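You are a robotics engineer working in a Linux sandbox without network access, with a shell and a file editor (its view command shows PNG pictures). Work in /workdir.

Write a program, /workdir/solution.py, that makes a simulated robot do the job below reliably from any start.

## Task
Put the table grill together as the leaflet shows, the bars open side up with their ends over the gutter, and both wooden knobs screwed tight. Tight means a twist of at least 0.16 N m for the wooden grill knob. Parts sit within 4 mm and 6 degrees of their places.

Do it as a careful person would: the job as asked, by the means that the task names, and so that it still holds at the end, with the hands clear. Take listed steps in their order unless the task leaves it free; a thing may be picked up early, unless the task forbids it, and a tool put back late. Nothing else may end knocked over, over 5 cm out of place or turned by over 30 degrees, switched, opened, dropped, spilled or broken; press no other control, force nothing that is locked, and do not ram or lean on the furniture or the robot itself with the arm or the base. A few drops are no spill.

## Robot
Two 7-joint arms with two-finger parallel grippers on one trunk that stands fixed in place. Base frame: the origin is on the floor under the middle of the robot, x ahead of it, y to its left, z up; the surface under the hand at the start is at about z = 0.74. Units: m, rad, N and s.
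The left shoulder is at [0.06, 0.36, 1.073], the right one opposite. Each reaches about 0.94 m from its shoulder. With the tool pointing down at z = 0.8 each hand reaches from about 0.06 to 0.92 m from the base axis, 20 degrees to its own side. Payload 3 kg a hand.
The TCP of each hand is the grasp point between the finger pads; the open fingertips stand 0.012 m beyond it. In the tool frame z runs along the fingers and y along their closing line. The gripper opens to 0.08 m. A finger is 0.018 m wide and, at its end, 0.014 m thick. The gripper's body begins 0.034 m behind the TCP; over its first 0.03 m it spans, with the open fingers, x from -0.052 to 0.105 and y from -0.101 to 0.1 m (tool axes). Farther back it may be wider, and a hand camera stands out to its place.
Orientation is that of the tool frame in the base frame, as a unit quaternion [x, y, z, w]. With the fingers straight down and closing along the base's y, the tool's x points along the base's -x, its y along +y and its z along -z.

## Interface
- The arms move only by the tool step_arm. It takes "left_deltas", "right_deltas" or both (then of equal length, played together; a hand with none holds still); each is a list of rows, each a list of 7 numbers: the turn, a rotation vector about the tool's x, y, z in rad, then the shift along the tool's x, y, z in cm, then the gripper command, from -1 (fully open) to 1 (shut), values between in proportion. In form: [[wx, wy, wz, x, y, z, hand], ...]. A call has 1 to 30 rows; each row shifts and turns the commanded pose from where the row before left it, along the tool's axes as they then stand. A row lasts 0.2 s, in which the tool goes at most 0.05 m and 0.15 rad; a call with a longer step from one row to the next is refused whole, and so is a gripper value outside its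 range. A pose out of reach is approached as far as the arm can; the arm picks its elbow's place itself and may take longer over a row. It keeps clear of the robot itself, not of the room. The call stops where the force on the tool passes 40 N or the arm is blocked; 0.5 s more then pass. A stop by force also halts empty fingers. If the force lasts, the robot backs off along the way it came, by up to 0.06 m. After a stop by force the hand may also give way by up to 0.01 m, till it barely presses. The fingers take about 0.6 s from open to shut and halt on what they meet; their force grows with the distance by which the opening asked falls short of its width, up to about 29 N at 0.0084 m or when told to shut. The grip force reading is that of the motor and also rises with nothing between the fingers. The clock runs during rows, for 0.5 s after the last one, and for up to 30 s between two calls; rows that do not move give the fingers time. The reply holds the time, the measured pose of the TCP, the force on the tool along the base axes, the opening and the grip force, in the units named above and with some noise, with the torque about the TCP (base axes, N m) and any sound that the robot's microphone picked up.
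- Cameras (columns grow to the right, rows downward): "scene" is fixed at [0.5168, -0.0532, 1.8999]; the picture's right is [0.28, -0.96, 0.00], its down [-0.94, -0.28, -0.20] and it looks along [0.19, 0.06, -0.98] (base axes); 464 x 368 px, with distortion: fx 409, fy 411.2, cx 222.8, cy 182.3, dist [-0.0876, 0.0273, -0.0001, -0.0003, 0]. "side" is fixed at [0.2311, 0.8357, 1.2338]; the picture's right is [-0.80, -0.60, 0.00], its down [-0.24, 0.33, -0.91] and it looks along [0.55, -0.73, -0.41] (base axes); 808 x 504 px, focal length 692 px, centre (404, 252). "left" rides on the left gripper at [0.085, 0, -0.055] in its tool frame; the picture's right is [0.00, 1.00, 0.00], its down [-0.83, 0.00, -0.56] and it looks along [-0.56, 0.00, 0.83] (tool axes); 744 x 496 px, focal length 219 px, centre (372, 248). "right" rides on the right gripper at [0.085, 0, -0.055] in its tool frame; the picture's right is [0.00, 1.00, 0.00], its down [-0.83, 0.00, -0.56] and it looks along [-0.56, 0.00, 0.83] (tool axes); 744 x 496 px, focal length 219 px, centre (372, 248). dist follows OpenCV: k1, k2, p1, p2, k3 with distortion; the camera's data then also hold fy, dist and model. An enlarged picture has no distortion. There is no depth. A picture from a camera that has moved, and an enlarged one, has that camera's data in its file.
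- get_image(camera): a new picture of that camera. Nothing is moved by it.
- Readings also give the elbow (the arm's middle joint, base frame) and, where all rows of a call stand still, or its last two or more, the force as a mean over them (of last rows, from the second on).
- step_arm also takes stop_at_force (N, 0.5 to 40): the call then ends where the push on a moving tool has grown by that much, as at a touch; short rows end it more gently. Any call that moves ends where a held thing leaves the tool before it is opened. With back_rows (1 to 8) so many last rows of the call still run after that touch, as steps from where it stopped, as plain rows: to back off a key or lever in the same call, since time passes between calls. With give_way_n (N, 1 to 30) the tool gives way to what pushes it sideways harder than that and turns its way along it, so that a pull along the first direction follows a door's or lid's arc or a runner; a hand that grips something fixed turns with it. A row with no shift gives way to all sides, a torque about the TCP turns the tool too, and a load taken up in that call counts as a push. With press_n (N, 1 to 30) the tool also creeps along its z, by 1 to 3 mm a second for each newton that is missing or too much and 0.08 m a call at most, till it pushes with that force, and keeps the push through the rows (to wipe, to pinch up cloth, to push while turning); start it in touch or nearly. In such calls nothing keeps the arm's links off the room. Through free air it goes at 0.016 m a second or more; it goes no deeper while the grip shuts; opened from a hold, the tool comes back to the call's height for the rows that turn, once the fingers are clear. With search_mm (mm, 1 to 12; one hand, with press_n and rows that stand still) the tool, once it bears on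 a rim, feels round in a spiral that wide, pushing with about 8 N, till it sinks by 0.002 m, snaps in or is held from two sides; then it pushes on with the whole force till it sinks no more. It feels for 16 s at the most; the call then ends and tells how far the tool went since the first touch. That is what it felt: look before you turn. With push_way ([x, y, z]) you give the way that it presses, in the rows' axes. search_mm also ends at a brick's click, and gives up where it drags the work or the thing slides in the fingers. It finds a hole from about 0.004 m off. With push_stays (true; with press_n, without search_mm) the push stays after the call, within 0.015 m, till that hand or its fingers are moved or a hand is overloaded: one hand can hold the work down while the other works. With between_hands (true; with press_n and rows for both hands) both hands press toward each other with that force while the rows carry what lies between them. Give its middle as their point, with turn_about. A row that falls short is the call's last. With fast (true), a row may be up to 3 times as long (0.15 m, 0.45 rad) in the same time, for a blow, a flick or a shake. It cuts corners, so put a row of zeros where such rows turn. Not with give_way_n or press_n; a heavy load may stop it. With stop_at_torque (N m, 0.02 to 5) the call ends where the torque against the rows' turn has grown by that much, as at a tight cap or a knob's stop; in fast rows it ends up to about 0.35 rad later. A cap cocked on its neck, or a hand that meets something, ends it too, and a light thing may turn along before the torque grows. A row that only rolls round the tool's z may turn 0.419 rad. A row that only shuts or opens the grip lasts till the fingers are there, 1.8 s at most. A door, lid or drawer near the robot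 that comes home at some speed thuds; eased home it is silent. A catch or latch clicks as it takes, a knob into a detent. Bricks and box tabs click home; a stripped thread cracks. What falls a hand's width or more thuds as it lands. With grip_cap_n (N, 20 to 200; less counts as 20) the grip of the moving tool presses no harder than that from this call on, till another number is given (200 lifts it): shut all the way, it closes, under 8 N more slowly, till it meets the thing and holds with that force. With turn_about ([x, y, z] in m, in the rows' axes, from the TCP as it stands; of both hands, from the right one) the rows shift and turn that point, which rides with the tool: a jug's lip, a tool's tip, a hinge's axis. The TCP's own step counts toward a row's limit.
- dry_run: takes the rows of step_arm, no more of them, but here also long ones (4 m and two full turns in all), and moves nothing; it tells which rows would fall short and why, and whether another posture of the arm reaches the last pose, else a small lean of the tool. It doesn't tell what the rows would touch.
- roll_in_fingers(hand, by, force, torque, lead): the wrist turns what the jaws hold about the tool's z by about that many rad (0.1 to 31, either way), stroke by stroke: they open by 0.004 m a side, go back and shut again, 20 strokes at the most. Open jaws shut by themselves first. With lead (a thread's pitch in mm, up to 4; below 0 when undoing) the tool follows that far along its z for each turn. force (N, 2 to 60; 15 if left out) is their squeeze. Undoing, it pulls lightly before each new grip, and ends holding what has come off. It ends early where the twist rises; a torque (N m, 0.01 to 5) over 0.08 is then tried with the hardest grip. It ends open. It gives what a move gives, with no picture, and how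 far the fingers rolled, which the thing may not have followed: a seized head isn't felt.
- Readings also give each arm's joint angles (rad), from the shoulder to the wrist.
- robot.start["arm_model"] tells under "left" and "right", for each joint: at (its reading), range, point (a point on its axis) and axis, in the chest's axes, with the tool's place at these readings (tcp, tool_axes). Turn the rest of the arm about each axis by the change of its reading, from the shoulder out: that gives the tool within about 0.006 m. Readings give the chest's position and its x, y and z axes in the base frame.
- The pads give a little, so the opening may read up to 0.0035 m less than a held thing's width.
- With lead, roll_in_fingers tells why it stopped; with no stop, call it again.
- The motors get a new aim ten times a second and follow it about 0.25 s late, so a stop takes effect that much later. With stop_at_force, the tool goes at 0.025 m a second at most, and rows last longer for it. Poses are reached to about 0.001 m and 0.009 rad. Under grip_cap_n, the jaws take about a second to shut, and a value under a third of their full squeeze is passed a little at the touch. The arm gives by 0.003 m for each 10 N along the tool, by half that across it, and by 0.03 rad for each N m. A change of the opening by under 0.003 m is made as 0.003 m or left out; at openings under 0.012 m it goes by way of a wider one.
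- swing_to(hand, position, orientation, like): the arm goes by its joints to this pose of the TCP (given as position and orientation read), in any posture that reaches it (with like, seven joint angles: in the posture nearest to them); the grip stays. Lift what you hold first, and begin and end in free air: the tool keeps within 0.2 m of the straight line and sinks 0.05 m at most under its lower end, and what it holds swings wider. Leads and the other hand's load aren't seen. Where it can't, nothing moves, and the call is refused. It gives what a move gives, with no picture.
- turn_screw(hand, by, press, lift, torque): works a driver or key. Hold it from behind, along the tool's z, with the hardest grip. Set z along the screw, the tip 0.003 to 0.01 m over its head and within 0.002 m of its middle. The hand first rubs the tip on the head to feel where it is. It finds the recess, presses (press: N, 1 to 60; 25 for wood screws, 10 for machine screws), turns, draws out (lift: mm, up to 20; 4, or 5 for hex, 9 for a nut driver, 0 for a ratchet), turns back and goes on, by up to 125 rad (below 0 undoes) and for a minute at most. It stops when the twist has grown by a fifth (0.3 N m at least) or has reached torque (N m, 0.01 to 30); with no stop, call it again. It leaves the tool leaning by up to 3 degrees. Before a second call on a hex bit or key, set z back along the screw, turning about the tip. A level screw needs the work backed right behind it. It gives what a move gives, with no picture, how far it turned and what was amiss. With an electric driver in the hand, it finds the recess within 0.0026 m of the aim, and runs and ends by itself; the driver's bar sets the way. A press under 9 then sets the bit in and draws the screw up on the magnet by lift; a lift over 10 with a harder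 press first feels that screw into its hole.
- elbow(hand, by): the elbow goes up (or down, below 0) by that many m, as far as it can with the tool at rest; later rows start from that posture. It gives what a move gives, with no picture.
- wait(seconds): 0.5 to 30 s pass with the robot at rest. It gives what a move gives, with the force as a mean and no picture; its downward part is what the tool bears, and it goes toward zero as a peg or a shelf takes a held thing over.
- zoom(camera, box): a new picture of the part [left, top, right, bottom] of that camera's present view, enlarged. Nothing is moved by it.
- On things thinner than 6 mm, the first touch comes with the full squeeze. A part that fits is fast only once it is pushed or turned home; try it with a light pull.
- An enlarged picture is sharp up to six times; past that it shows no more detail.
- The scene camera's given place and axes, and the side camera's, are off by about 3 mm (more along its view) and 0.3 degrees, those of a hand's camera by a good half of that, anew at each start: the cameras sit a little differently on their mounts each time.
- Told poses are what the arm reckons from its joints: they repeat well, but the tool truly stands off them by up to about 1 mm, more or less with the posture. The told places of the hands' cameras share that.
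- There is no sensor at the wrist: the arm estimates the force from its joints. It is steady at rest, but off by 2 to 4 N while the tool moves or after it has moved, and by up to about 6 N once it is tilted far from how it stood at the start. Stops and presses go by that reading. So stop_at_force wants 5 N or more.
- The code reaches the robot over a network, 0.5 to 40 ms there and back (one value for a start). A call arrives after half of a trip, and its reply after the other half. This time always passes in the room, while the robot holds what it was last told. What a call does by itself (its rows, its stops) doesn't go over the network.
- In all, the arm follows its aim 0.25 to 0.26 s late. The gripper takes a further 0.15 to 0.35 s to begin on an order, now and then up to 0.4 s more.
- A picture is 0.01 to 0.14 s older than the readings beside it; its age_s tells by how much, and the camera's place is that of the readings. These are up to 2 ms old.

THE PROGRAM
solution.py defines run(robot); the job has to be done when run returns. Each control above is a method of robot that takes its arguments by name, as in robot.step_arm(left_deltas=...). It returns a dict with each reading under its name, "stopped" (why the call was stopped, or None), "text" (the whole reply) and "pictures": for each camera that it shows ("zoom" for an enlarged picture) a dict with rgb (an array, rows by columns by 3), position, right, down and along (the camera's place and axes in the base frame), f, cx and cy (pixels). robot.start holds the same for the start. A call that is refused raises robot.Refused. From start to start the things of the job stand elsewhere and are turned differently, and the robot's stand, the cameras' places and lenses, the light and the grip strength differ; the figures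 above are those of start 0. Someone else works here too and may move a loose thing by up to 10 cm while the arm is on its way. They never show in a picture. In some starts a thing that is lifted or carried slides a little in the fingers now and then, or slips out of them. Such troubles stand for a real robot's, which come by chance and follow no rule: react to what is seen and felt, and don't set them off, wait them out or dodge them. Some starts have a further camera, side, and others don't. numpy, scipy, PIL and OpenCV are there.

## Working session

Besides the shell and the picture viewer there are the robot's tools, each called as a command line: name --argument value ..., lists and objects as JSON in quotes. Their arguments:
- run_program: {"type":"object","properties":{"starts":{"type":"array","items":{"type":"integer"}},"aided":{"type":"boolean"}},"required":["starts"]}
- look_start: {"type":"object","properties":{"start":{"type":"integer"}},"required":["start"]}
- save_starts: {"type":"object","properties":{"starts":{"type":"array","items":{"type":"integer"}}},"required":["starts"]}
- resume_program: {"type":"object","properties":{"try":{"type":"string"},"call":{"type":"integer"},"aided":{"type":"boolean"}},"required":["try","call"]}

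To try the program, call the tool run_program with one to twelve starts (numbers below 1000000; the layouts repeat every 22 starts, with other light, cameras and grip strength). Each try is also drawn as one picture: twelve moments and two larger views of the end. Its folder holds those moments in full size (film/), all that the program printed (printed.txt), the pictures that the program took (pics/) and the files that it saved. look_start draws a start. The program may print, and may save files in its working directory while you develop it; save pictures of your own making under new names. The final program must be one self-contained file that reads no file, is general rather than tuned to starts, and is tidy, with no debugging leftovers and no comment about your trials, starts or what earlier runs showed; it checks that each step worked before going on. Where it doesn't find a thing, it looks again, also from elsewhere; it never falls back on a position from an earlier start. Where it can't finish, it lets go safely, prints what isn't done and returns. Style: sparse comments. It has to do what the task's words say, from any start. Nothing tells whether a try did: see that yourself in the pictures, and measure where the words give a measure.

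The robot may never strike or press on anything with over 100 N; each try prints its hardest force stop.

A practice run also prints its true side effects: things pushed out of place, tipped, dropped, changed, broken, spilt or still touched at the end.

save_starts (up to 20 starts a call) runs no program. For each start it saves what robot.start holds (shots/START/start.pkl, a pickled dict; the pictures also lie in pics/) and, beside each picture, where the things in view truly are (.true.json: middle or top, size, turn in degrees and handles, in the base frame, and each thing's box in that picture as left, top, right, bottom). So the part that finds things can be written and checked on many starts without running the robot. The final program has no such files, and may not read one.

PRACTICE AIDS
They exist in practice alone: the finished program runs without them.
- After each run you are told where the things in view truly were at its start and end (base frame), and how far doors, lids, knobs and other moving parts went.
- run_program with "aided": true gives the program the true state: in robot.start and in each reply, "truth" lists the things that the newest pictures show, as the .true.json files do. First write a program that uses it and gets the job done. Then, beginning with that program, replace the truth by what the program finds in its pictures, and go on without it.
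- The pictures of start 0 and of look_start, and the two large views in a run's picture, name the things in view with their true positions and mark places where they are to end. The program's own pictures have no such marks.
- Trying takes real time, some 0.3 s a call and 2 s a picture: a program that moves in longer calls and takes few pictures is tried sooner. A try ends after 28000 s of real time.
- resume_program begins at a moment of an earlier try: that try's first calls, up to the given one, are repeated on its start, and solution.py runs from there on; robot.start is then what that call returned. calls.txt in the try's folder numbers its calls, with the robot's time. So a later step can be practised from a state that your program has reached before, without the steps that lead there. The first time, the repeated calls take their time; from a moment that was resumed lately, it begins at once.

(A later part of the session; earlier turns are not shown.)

```bash
cd /workdir; ls; ls src dev out | head -100; wc -l src/*
```

```text
__pycache__
dev
out
pics
runs
shots
solution.py
src
start0
dev:
build.py
core.py
e1.py
e2.py
e3.py
e4.py
e5.py
e6.py
ed.py
ext.py
first.json
fit_body.py
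fit_body2.py
fit_gut.py
fit_pad.py
fit_parts.py
fitgeo.py
geo0.py
l_tip.py
m.jpg
m.png
mont.py
o1.txt
o2.txt
off.py
off2.py
pk.py
probe_lib.py
room.png
stat.py
summ.py
summ2.py
sv.py
t.py
t1.py
t2.py
t_b.py
t_br.py
t_c.py
t_d.py
t_e.py
t_f.py
t_find.py
t_flip.py
t_flip2.py
t_g.py
t_knob.py
t_knob2.py
t_knob3.py
t_len.py
t_plan.py
t_plan2.py
t_resc.py
t_rev.py
t_roll.py
t_station.py
t_w.py
t_why.py
tail_resume.py
tail_stop.py
tipped.json
tri.py
trk.py
trk2.py

out:
_core.py
a.png
a.txt
b.txt
det.pkl
det1.pkl
final_036.py
m0.png
m1.png
m2.png
m7.png
m9.png
p_bar.png
p_bar2.png
p_bearer.png
p_gutter.png
p_gutter2.png
p_knob.png
src_018
src_022
src_024
src_025
src_029
src_034
src_036
summ.txt

src:
00_head.py
05_dev.py
10_shapes.py
20_vision.py
30_robot.py
    85 src/00_head.py
    81 src/05_dev.py
   217 src/10_shapes.py
   380 src/20_vision.py
   270 src/30_robot.py
   244 src/40_bench.py
   462 src/50_plan.py
   548 src/60_job.py
  2287 total
```

```bash
cd /workdir; cat src/60_job.py
```

```text
# ---------------------------------------------------------------- the job

class Job:
    def __init__(self, robot):
        self.rig = Rig(robot)
        self.body = self.room = None
        self.parts, self.lost, self.failed, self.shunned = [], [], [], []
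        self.filled, self.tight = {}, set()
        self.retreats = 0

    @property
    def things(self):
        held = [arm.load for arm in self.rig.arms]
        return [thing for thing in [self.body] + self.parts if thing and thing not in held]

    @property
    def loose(self):
        return [part for part in self.things[1:] if part not in self.filled.values()]

    @property
    def aboard(self):
        """The parts that lie in or on the body, in their places or not."""
        return [part for part in self.things[1:] if bottom(part.solid, part.T) > TABLE + 15
                and (abs(apply(inv(self.body.T), part.place)[:2]) < (192, 123)).all()]

    @property
    def ceiling(self):
        return max([TABLE + 88] + [apply(thing.T, thing.solid.corners)[:, 2].max() for thing in self.things])

    @property
    def undone(self):
        return [slot for step in STEPS for slot in step if slot not in (self.tight if slot.kind is KNOB else self.filled)]

    @property
    def carrier(self):
        return next((arm for arm in self.rig.arms if arm.load), None)

    # Moving about

    def aloft(self, arm, T):
        """That pose, raised till hand and load clear all that stands on the table."""
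        low = bottom(hand_solid(80), T) - 8
        if arm.load:
            low = min(low, bottom(arm.load.solid, T @ arm.in_hand))
        return raised(T, max(0, self.ceiling + 12 - low))

    def travel(self, arm, goal):
        """Goes over everything to the goal: straight where the arm can follow, else by its joints and higher."""
        way = [self.aloft(arm, arm.T), self.aloft(arm, goal), goal]
        if not arm.parked and not self.rig.shortfall(arm, way):
            return self.rig.move({arm: way}, 35 if arm.load else 45)
        self.rise(arm)
        if not self.rig.swing(arm, arm.overhead(goal)):
            self.rig.swing(arm, arm.overhead(shift(y=150 * arm.side) @ goal))
        if 'other arm' in self.rig.shortfall(arm, way[1:]):
            raise Trouble('the other arm is in the way')
        self.rig.move({arm: way[1:]})

    def rise(self, arm):
        if arm.T[2, 3] < SWING_HEIGHT - 20:
            self.rig.play({arm: arm.through([self.aloft(arm, arm.T), arm.overhead(arm.T)])})
        arm.parked = False

    def park(self, arm):
        """Takes the hand to where its camera overlooks the grill; with a load, aside but still over the table."""
        if arm.load:
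            self.travel(arm, self.aloft(arm, pose((700, 400 * arm.side, TABLE), arm.T[:3, :3])))
        elif not arm.parked:
            goal = tool_down((360, 420 * arm.side, TABLE + 280), -45 * arm.side, 30)
            self.rise(arm)
            self.rig.swing(arm, goal)
            self.rig.move({arm: [goal]})
            arm.parked = True

    def withdraw(self):
        """Takes the hands back and up from whatever they were at."""
        rig = self.rig
        rig.play({arm: [arm.T] for arm in rig.arms})
        for arm in rig.arms:
            if arm.load and not arm.holds(arm.grasp):
                self.lost.append(Thing(arm.load.kind, arm.load.origin))
                arm.load = None
            if not arm.load and arm.opening == 0:
                rig.grip({arm: min(80, 2 * round(arm.width / 2) + 8)})
            if not arm.load and not arm.parked:
                rig.play({arm: arm.through([arm.T @ shift(z=-45)], 15)})
        rig.play({arm: arm.through([self.aloft(arm, arm.T)], 15) for arm in rig.arms})

    # Looking

    def survey(self):
        """Finds the body and, with both hands free, all the parts that are not in their places yet."""
        rig = self.rig
        for arm in sorted(rig.arms, key=lambda arm: -arm.side * arm.T[1, 3]):
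            self.park(arm)
        if not self.body:
            for arm in rig.arms:
                rig.calibrate(arm)
        free = [arm for arm in rig.arms if not arm.load]
        scene = rig.mosaic(TABLE_LOW, TABLE_HIGH)
        afar = [rig.look(arm, grid((540, -280), (940, 240), 100, TABLE + 40)) for arm in free]
        views = []
        aside = 12 * (self.body is not None) * RANDOM.uniform(-2, 2)
        for x, y, z, pitch, near in ((750, 330, 280, -12, 80), (700, 165, 260, -8, -120)):
            for arm in free:
                arm.opening = 80
                self.travel(arm, tool_down((x - abs(aside), y * arm.side + aside, TABLE + z), 0, pitch))
                views.append(rig.look(arm, grid((540, near), (980, 600), 20, TABLE) * (1, arm.side, 1)))
        if self.body:
            self.fit_body([scene] + afar + views)
        if not self.body or self.body.match < BODY.merit:
            body = find_body(scene, afar + views, self.body, self.aboard)
            if body.match > max(BODY.merit - .05, self.body.match if self.body else 0):
                self.body = self.body or body
                self.shift_body(body.T)
            elif not self.body or self.body.match < BODY.merit - .1:
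                raise Trouble('the body is not in sight')
        DEV.log('survey', DEV.say(self.body))  # DEV
        if self.carrier:
            return
        for view in [scene] + views[-2:]:
            balance_white(view, self.things)
        self.review([scene] + afar + views[-2:])
        known, earlier = [self.body, *self.filled.values()], self.loose + self.lost
        search = Search([scene] + views, known, self.peer)
        self.parts = search.run(earlier)[1:]
        self.lost = list(filter(search.open_to, earlier))[-3:]
        self.room = Room(scene, self.things, self.room)
        DEV.log('  parts', [sum(p.kind is k for p in self.parts) for k in PARTS], *['\n      ' + DEV.say(p) for p in self.parts if p not in known and DEV.off(p)])  # DEV
        DEV.show('survey', [scene] + views, self.things)  # DEV

    def peer(self, thing):
        return [self.rig.look(arm, apply(thing.T, thing.solid.corners), 12) for arm in self.rig.arms]

    def review(self, views):
        """Strikes off the places that their parts have left."""
        covered = any(slot.kind is BAR for slot in self.filled)
        for slot, part in list(self.filled.items()):
            if covered and part.kind in (BRICK, BEARER):
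                continue
            others = [thing for thing in self.things if thing is not part]
            there, anywhere = Thing(part.kind, part.T), Thing(part.kind, part.T)
            fit({there: resting(.7, .4, .5, .4)}, [copy.copy(view) for view in views], others)
            settle(anywhere, [copy.copy(view) for view in views], others, resting(1.5, 1, 1.5, 1.5), (3,))
            if part.kind in STEEL and anywhere.match < part.kind.merit - .08:
                lengthwise = spread((12, 1, 1), (1.5, 1, .7), part.T[:3, :3])
                settle(anywhere, [copy.copy(view) for view in views], others, lengthwise, (1.5, 3))
            DEV.log('  review', DEV.say(anywhere), slot.miss(anywhere, self.body), there.match)  # DEV
            best = anywhere if anywhere.match > there.match + .08 else there
            if best.match < part.kind.merit - .3 or not slot.holds(best, self.body):
                print(f'a {part.kind.name} has left its place')
                DEV.log('!!!!!!!! TROUBLE review', DEV.say(best))  # DEV
                part.T = best.T
                del self.filled[slot]
                self.tight.discard(slot)

    def shift_body(self, T):
        for thing in self.aboard:
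            thing.T = T @ inv(self.body.T) @ thing.T
        self.body.T = T

    def fit_body(self, views):
        body = Thing(BODY, self.body.T)
        settle(body, views, self.parts, resting(1.5, .4, .5, .1), (1.5, 4), BODY.merit)
        self.body.match = body.match
        if body.match > BODY.merit - .1:
            self.shift_body(body.T)
            for view in views:
                view.anchor()

    def sight_body(self, points=OUTLINE):
        """Fits the body anew to all three cameras' views of those points of it, and gives the views."""
        views = [self.rig.look(looker, apply(self.body.T, points), 15) for looker in (None, *self.rig.arms)]
        self.fit_body(views)
        DEV.log('  ', DEV.say(self.body))  # DEV
        if self.body.match < BODY.merit - .1:
            DEV.show('nobody', views, [self.body], self.parts)  # DEV
            raise Trouble('the body is not where it was')
        return views

    def sight_part(self, arm, thing, views):
        """Adds a view from that hand, and fits the thing and its neighbours to all the views."""
        views.append(self.rig.look(arm, apply(thing.T, thing.solid.corners), 30))
        settle(thing, views, self.things, resting(1.5, 5 if thing.kind is KNOB else 1, 1.5, 1.5), (1.4, 3), .45)
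        near = [part for part in self.loose if clearance(thing.solid, thing.T, [part], 40) < 40]
        fit({part: resting(1.5, 3 if part.kind is KNOB else 1, 1.5, 1.5) for part in [thing] + near}, views, self.things)
        fit({thing: spread(0, 0)}, views[-1:], self.things, blurs=[.7])
        DEV.log('  seen', DEV.say(thing))  # DEV
        if thing.match < thing.kind.merit - .2:
            DEV.show('gone', views, [thing], self.things)  # DEV
            raise Trouble(f'the {thing.kind.name} is not where it was')

    def sight_load(self, arm, views):
        """Finds how the load truly lies in the fingers."""
        load, axes = arm.load, arm.T[:3, :3]
        load.T = arm.T @ arm.in_hand
        if arm.grasp.rolls:
            load.T = rolled_right([load], views, self.things, range(-30, 31, 15)).T
        settle(load, views, self.things, spread((2, .5, 1.5), (1.5, 2, .5), axes), (1.5, 3, 6), load.kind.merit - .08)
        DEV.log('  held', DEV.say(load), 'slid', step_between(arm.in_hand, inv(arm.T) @ load.T) * (1, 1, 1, 57, 57, 57))  # DEV
        DEV.show('held', views, [load, self.body], self.things)  # DEV
        if load.match < load.kind.merit - .2 or not arm.holds(arm.grasp):
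            raise Trouble(f'the {load.kind.name} is not in the fingers as it should be')
        arm.in_hand = inv(arm.T) @ load.T

    # Handling

    def bring_body(self):
        """Slides the body with both hands to where all its places are in reach; tells whether it did."""
        rig, body, aboard = self.rig, self.body, self.aboard
        around = [part for part in self.loose if part not in aboard]
        goal = station(rig.arms, body, self.room, around)
        if goal is body.T:
            return False
        way = body_way(body, goal, self.room, around)
        grips = wall_grips(rig.arms, way, self.parts, functools.partial(self.misgiving, body))
        DEV.log('body way', [(*map(int, T[:2, 3]), int(heading(T[:3, 0]))) for T in way], [g.T[:3, 3] for g in grips.values()])  # DEV
        if not grips:
            return False
        # These count only for as long as the body stays where it is.
        self.failed += [(body.place, body.T @ grasp.T) for grasp in grips.values()]
        self.park(rig.right)
        for arm, grasp in grips.items():
            arm.opening = grasp.wide
            self.travel(arm, raised(body.T @ grasp.T, 60))
        self.sight_body()
        rig.move({arm: [raised(body.T @ grasp.T, 22)] for arm, grasp in grips.items()}, within=1.2)
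        for arm, grasp in grips.items():
            if rig.feel(arm, body.T @ grasp.T, 7, 3) > 4:
                raise Trouble('a finger met the body')
        rig.grip({arm: 0 for arm in rig.arms})
        if not all(arm.holds(grasp) for arm, grasp in grips.items()):
            raise Trouble('the body is not in the fingers')
        poses = sampled([body.T] + way[1:], 6, 1.5)
        held = {arm: inv(body.T) @ arm.T for arm in rig.arms}
        stopped = rig.play({arm: [T @ held[arm] for T in poses] for arm in rig.arms})
        DEV.log('slid', stopped, [(arm.width, arm.squeeze, arm.force, gap(arm.T, goal @ held[arm])) for arm in rig.arms])  # DEV
        self.shift_body(min(poses, key=lambda T: sum(gap(arm.T, T @ held[arm])[0] for arm in rig.arms)))
        rig.grip({arm: grasp.wide for arm, grasp in grips.items()})
        rig.move({arm: [raised(arm.T, 60)] for arm in rig.arms})
        self.sight_body()
        if stopped:
            raise Trouble('the body did not follow')
        return True

    def reach_round(self, arm, thing, grasp):
        """Brings the open fingers down round the thing, as the hand's camera shows it."""
        rig, views = self.rig, []

        def aim():
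            for slack in (0, 1.5):
                _, T, opening = take_cost(arm, thing, grasp, self.things, self.room, slack)
                if T is not None:
                    arm.opening = opening
                    return T
            raise Trouble(f'there is no room to take the {thing.kind.name} so')

        self.failed.append((thing.place, thing.T @ grasp.T))
        self.park(rig.other(arm))
        self.travel(arm, raised(aim(), 110))
        self.sight_part(arm, thing, views)
        rig.move({arm: [raised(aim(), 42)]})
        self.sight_part(arm, thing, views)
        DEV.show('pick', views, [thing], self.things)  # DEV
        T = aim()
        between_jaws = unit(UP - T[2, 1] * T[:3, 1])
        rig.move({arm: [shift(*between_jaws * (32 if thing.kind is KNOB else 22)) @ T]}, within=1)
        short = rig.feel(arm, T, 7, 2.5)
        if short >= 3:
            short = rig.feel(arm, T, 7, 1.5)
        DEV.log('  down', short, step_between(T, arm.T)[:3], arm.force, arm.width)  # DEV
        if short < 3:
            rig.grip({arm: 0})
            DEV.log('  shut', arm.width, arm.squeeze, arm.force)  # DEV
        if short >= 3 or not arm.holds(grasp):
            raise Trouble(f'the fingers did not get round the {thing.kind.name}')
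        self.failed.pop()

    def pick(self, arm, thing, twin, grasp):
        thing.T = thing.T @ twin
        self.reach_round(arm, thing, grasp)
        thing.origin = thing.T
        arm.take(thing, grasp)
        self.rig.move({arm: [raised(arm.T, 30)]}, 15)
        DEV.drop(self, arm)  # DEV

    def release(self, arm):
        arm.load = None
        self.rig.grip({arm: max(arm.grasp.release, arm.width + 3.5)})
        self.rig.move({arm: [raised(arm.T, 60)]}, 20)

    def shove(self, arm, start, move):
        """Slides a part along the table under the shut fingertips."""
        rig, arm.opening = self.rig, 2
        self.park(rig.other(arm))
        self.travel(arm, raised(start, 25))
        if 3 < rig.feel(arm, raised(start, -9), 6, 1.5) < 15:
            pressed = raised(arm.T, -3)
            rig.play({arm: arm.through([pressed, shift(*move) @ pressed], 5)}, stop_at_force=25)
            DEV.log('  shoved', move, arm.force)  # DEV
        rig.move({arm: [raised(arm.T, 40)]}, 15)

    def secure_knobs(self):
        """Moves lying knobs back from the edge of their board, off which they would roll at the first jolt."""
        while self.retreats < 4:
            brinks = [(self.room.brink(part), part) for part in self.loose if part.kind is KNOB]
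            brink, knob = min(brinks + [(np.inf, None)], key=first)
            retreat = brink < 2 and Route(self, STEPS[-1][0]).best_retreat(knob)
            DEV.log('brinks', [b for b, _ in brinks], retreat and (knob.place, retreat[0].name, retreat[2].T[:3, 3], retreat[3]))  # DEV
            if not retreat:
                return
            self.retreats += 1
            arm, twin, grasp, move = retreat
            knob.T = knob.T @ twin
            self.reach_round(arm, knob, grasp)
            goal = shift(*move) @ arm.T
            self.rig.move({arm: [raised(arm.T, 5), raised(goal, 5)]}, 10)
            self.rig.feel(arm, raised(goal, -.5), 5, 1)
            knob.T = shift(*move) @ knob.T
            self.rig.grip({arm: grasp.wide})
            self.rig.move({arm: [raised(arm.T, 60)]}, 15)
            self.survey()

    def put_down(self, arm):
        """Sets the load down where it was taken, or else on a free part of the table."""
        T = resting_place(arm, self.things, self.room, self.shunned)
        self.shunned.append(T[:3, 3])
        self.park(self.rig.other(arm))
        self.travel(arm, raised(T, 30))
        self.rig.feel(arm, raised(T, -12), 5, 1.5)
        DEV.log('  put down', T[:3, 3], arm.T[:3, 3])  # DEV
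        self.release(arm)
        self.shunned.pop()

    def pass_on(self, giver, twin, grasp):
        rig, taker, thing = self.rig, self.rig.other(giver), giver.load
        held, taken = inv(giver.in_hand), twin @ grasp.T
        M = meeting({giver: held, taker: taken}, self.ceiling, self.body)[1]
        if M is None:
            raise Trouble('the hands cannot meet')
        DEV.log('meeting', M[:3, 3], [(a.name, (M @ T)[:3, 2], (M @ T)[:3, 0], a.posture(M @ T)) for a, T in ((giver, held), (taker, taken))])  # DEV
        taker.opening = grasp.wide
        self.park(taker)
        self.travel(giver, M @ held)
        self.travel(taker, M @ taken @ shift(z=-90))
        self.sight_load(giver, [rig.look(arm, apply(thing.T, thing.solid.corners), 25) for arm in (taker, giver)])
        T = thing.T @ taken
        rig.move({taker: [T @ shift(z=-35)]}, within=1)
        short = rig.feel(taker, T, 7, 4)
        if short < 3:
            rig.grip({taker: 0})
        DEV.log('  in', short, step_between(T, taker.T)[:3], taker.force, giver.force, taker.width)  # DEV
        if short >= 3 or not taker.holds(grasp):
            raise Trouble('the hands did not meet')
        giver.load, thing.T = None, thing.T @ twin
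        taker.take(thing, grasp)
        rig.grip({giver: giver.grasp.wide})
        rig.move({giver: [giver.T @ shift(z=-90)]}, 20)
        self.park(giver)

    def line_up(self, arm, slot):
        """Brings the load over its place as the cameras show both; gives the tool's pose for letting go."""
        rig = self.rig

        def aim(near=None):
            T = give_cost(arm, slot, self.body, arm.true_grasp, self.things, near)[1]
            if T is None:
                raise Trouble(f'the {slot.kind.name} cannot be put in as it is held')
            return T

        self.park(rig.other(arm))
        DEV.drop_late(self, arm, raised(aim(), 34))  # DEV
        self.travel(arm, raised(aim(), 34))
        for _ in range(4):
            self.sight_load(arm, self.sight_body(slot.surroundings))
            T = aim(arm.T)
            far, angle = gap(arm.T, raised(T, 34))
            rig.move({arm: [raised(T, 34)]}, within=.9)
            if far < 5 and angle < 3:
                return T
        raise Trouble(f'the {slot.kind.name} does not stay put in the fingers')

    def lower(self, arm, T, slot):
        """Lets the load down to T, hopping it round about till it is felt and seen to be in."""
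        rig, axes = self.rig, self.body.T[:3, :2]
        for offset in slot.hops:
            goal = shift(*axes @ offset) @ T
            if any(offset):
                up = raised(arm.T, 2.5)
                rig.play({arm: [up, pose((*goal[:2, 3], up[2, 3]), goal[:3, :3])]})
            short = rig.feel(arm, goal, 6, 1.5)
            DEV.log('  lowered', offset, short, step_between(goal, arm.T)[:3], arm.force)  # DEV
            if short < slot.slack:
                self.sight_load(arm, self.sight_body(slot.surroundings))
                DEV.log('  before', slot.offside(arm.load, self.body))  # DEV
                if slot.offside(arm.load, self.body) < 3:
                    return True
                if short < 2:
                    break
        rig.move({arm: [raised(T, 34)]}, 15)

    def put_in(self, arm, slot):
        load = arm.load
        if not any(self.lower(arm, self.line_up(arm, slot), slot) for _ in range(3)):
            raise Trouble(f'the {slot.kind.name} does not go in')
        self.release(arm)
        load.T = self.body.T @ slot.nearest(load, self.body)
        load.T = raised(load.T, 8 * (slot.kind is KNOB))
        views = self.sight_body(slot.surroundings)
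        settle(load, views, self.things, resting(1.5, 1, 1.5, 1.5), (1.5, 4), load.kind.merit - .08)
        DEV.log('  left', DEV.say(load), 'miss', slot.miss(load, self.body), (inv(self.body.T @ slot.T) @ load.T)[:3, 3])  # DEV
        DEV.show('left', views, [load, self.body], self.things)  # DEV
        if load.match < load.kind.merit - .22 or not slot.holds(load, self.body):
            raise Trouble(f'the {slot.kind.name} has not settled in its place')
        self.filled[slot] = load

    def tighten(self, slot):
        """Takes the knob on its stud from above and rolls it down till it is tight."""
        rig, knob = self.rig, self.filled.pop(slot)
        upright = raised(self.body.T @ slot.T, knob.place[2] - (self.body.T @ slot.T)[2, 3])
        _, arm, knob.T = min(((arm.strain(upright @ twin @ AXIAL.T) - 2 * (not arm.parked), arm, upright @ twin)
                              for arm in rig.arms for twin in KNOB.twins), key=first)
        self.reach_round(arm, knob, AXIAL)
        rig.play({arm: [pose((*upright[:2, 3], arm.T[2, 3]), tool_down((0, 0, 0), heading(-arm.T[:3, 0]))[:3, :3])] * 2})
        # The knob slips in the fingers at a twist that goes with their strength.
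        twist = float(np.clip(.0105 * arm.squeeze, 1.25 * TIGHT, 1.75 * TIGHT))
        for _ in range(5):
            reply = rig.call('roll_in_fingers', hand=arm.name, by=31, force=15, torque=twist, lead=PITCH)
            DEV.log('  rolled', step_between(upright @ AXIAL.T, arm.T)[:3], arm.force, arm.width)  # DEV
            if reply['stopped']:
                break
        for torque in DEV.torques: rig.call('roll_in_fingers', hand=arm.name, by=3, force=15, torque=torque, lead=PITCH)  # DEV
        rig.grip({arm: 50})
        rig.move({arm: [raised(arm.T, 60)]}, 20)
        knob.T = self.body.T @ slot.T
        views = self.sight_body(slot.surroundings)
        settle(knob, views, self.things, resting(1, 0, 2, 1.5), (1.5, 3), .4)
        DEV.log('  left', DEV.say(knob), 'miss', slot.miss(knob, self.body), (inv(self.body.T @ slot.T) @ knob.T)[:3, 3])  # DEV
        seated = slot.holds(knob, self.body) and apply(inv(self.body.T @ slot.T), knob.place)[0] < 3
        if knob.match < KNOB.merit - .2 or not seated or 'torque' not in (reply['stopped'] or ''):
            raise Trouble('the knob has not gone down tight')
        self.filled[slot] = knob
        self.tight.add(slot)

    # The steps

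    def misgiving(self, thing, T):
        """How much speaks against taking the thing with the tool in that pose, for having failed there."""
        return sum(3 + 5 * np.exp(-np.hypot(*np.divide(gap(T, tool), (8, 15))) ** 2)
                   for place, tool in self.failed if norm(place - thing.place) < 7)

    def fetch(self, route):
        """Takes up a part for the route's slot; one that is hemmed in is slid into the open first."""
        for shoves in range(3):
            parts = [part for part in self.loose if part.kind is route.kind]
            if not parts:
                raise Trouble(f'no {route.kind.name} is in sight')
            place = apply(self.body.T, route.slot.T[:3, 3])
            parts = sorted(set(parts) & set(self.aboard), key=lambda part: norm(part.place - place))[:1] or parts
            cost, take = route.best_take(parts)
            hemmed = cost > AWKWARD or self.misgiving(take[1], LEVEL) > {BRICK: 1, KNOB: 5}.get(route.kind, np.inf)
            if not take or hemmed and not shoves:
                shove = route.best_shove(parts, cost)
                if shove:
                    self.shove(*shove)
                    self.survey()
                    continue
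            if take:
                DEV.log('plan', cost, take[0].name, take[1].place, take[3].T[:3, 3], take[3].T[:3, 2])  # DEV
                return self.pick(*take)
            if not self.bring_body():
                break
            route.known.clear()
        raise Trouble(f'no {route.kind.name} can be taken')

    def fill(self, slot):
        DEV.log('== fill', slot.kind.name, slot.T[:3, 3])  # DEV
        route = Route(self, slot)
        for part in self.loose:
            if part.kind is slot.kind and slot.holds(part, self.body):
                self.filled[slot] = part
                return
        if not self.carrier:
            self.fetch(route)
        for passes in (2, 1):
            arm = self.carrier
            step = route.onward(arm, arm.grasp, passes)[1] or route.onward(arm, arm.true_grasp, passes)[1]
            if step:
                self.pass_on(arm, *step)
        self.put_in(self.carrier, slot)

    def work(self):
        self.survey()
        if not self.filled and not self.carrier:
            self.secure_knobs()
            self.bring_body()
        begun = len(self.undone)
        for step in STEPS:
            slots = [slot for slot in step if slot in self.undone]
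            if step is STEPS[-1] and len(self.undone) < begun:
                self.survey()
                if self.undone != slots:
                    raise Trouble('the grill is not ready for its knobs')
            for slot in sorted(slots, key=lambda slot: apply(self.body.T, slot.T[:3, 3])[1]):
                if slot not in self.filled:
                    self.fill(slot)
                if slot.kind is KNOB:
                    self.tighten(slot)
        self.survey()
        if self.undone:
            raise Trouble('the grill is not complete')
        self.stand_clear()

    def stand_clear(self):
        if self.carrier:
            self.put_down(self.carrier)
        for arm in sorted(self.rig.arms, key=lambda arm: -arm.side * arm.T[1, 3]):
            self.park(arm)

    def give_up(self):
        for _ in range(3):
            try:
                self.withdraw()
                self.stand_clear()
                break
            except Trouble as trouble:
                print('Setback:', trouble)
        missing = collections.Counter(slot.kind.name for slot in self.undone)
        print('Not done:', ', '.join(f'{count} x {name}' for name, count in missing.items()) or 'the last check')


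def run(robot):
    job, setbacks = Job(robot), collections.Counter()
    while max(setbacks.values(), default=0) < 9:
        try:
            if setbacks:
                job.withdraw()
            if job.carrier and setbacks[len(job.undone)] >= 2:
                job.put_down(job.carrier)
            return job.work()
        except Exception as trouble:
            print('Setback:', trouble)
            DEV.log('!!!!!!!! TROUBLE', trouble)  # DEV
            isinstance(trouble, Trouble) or DEV.log('!!!!!!!! CRASH', __import__('traceback').format_exc())  # DEV
            setbacks[len(job.undone)] += 1
    job.give_up()
```

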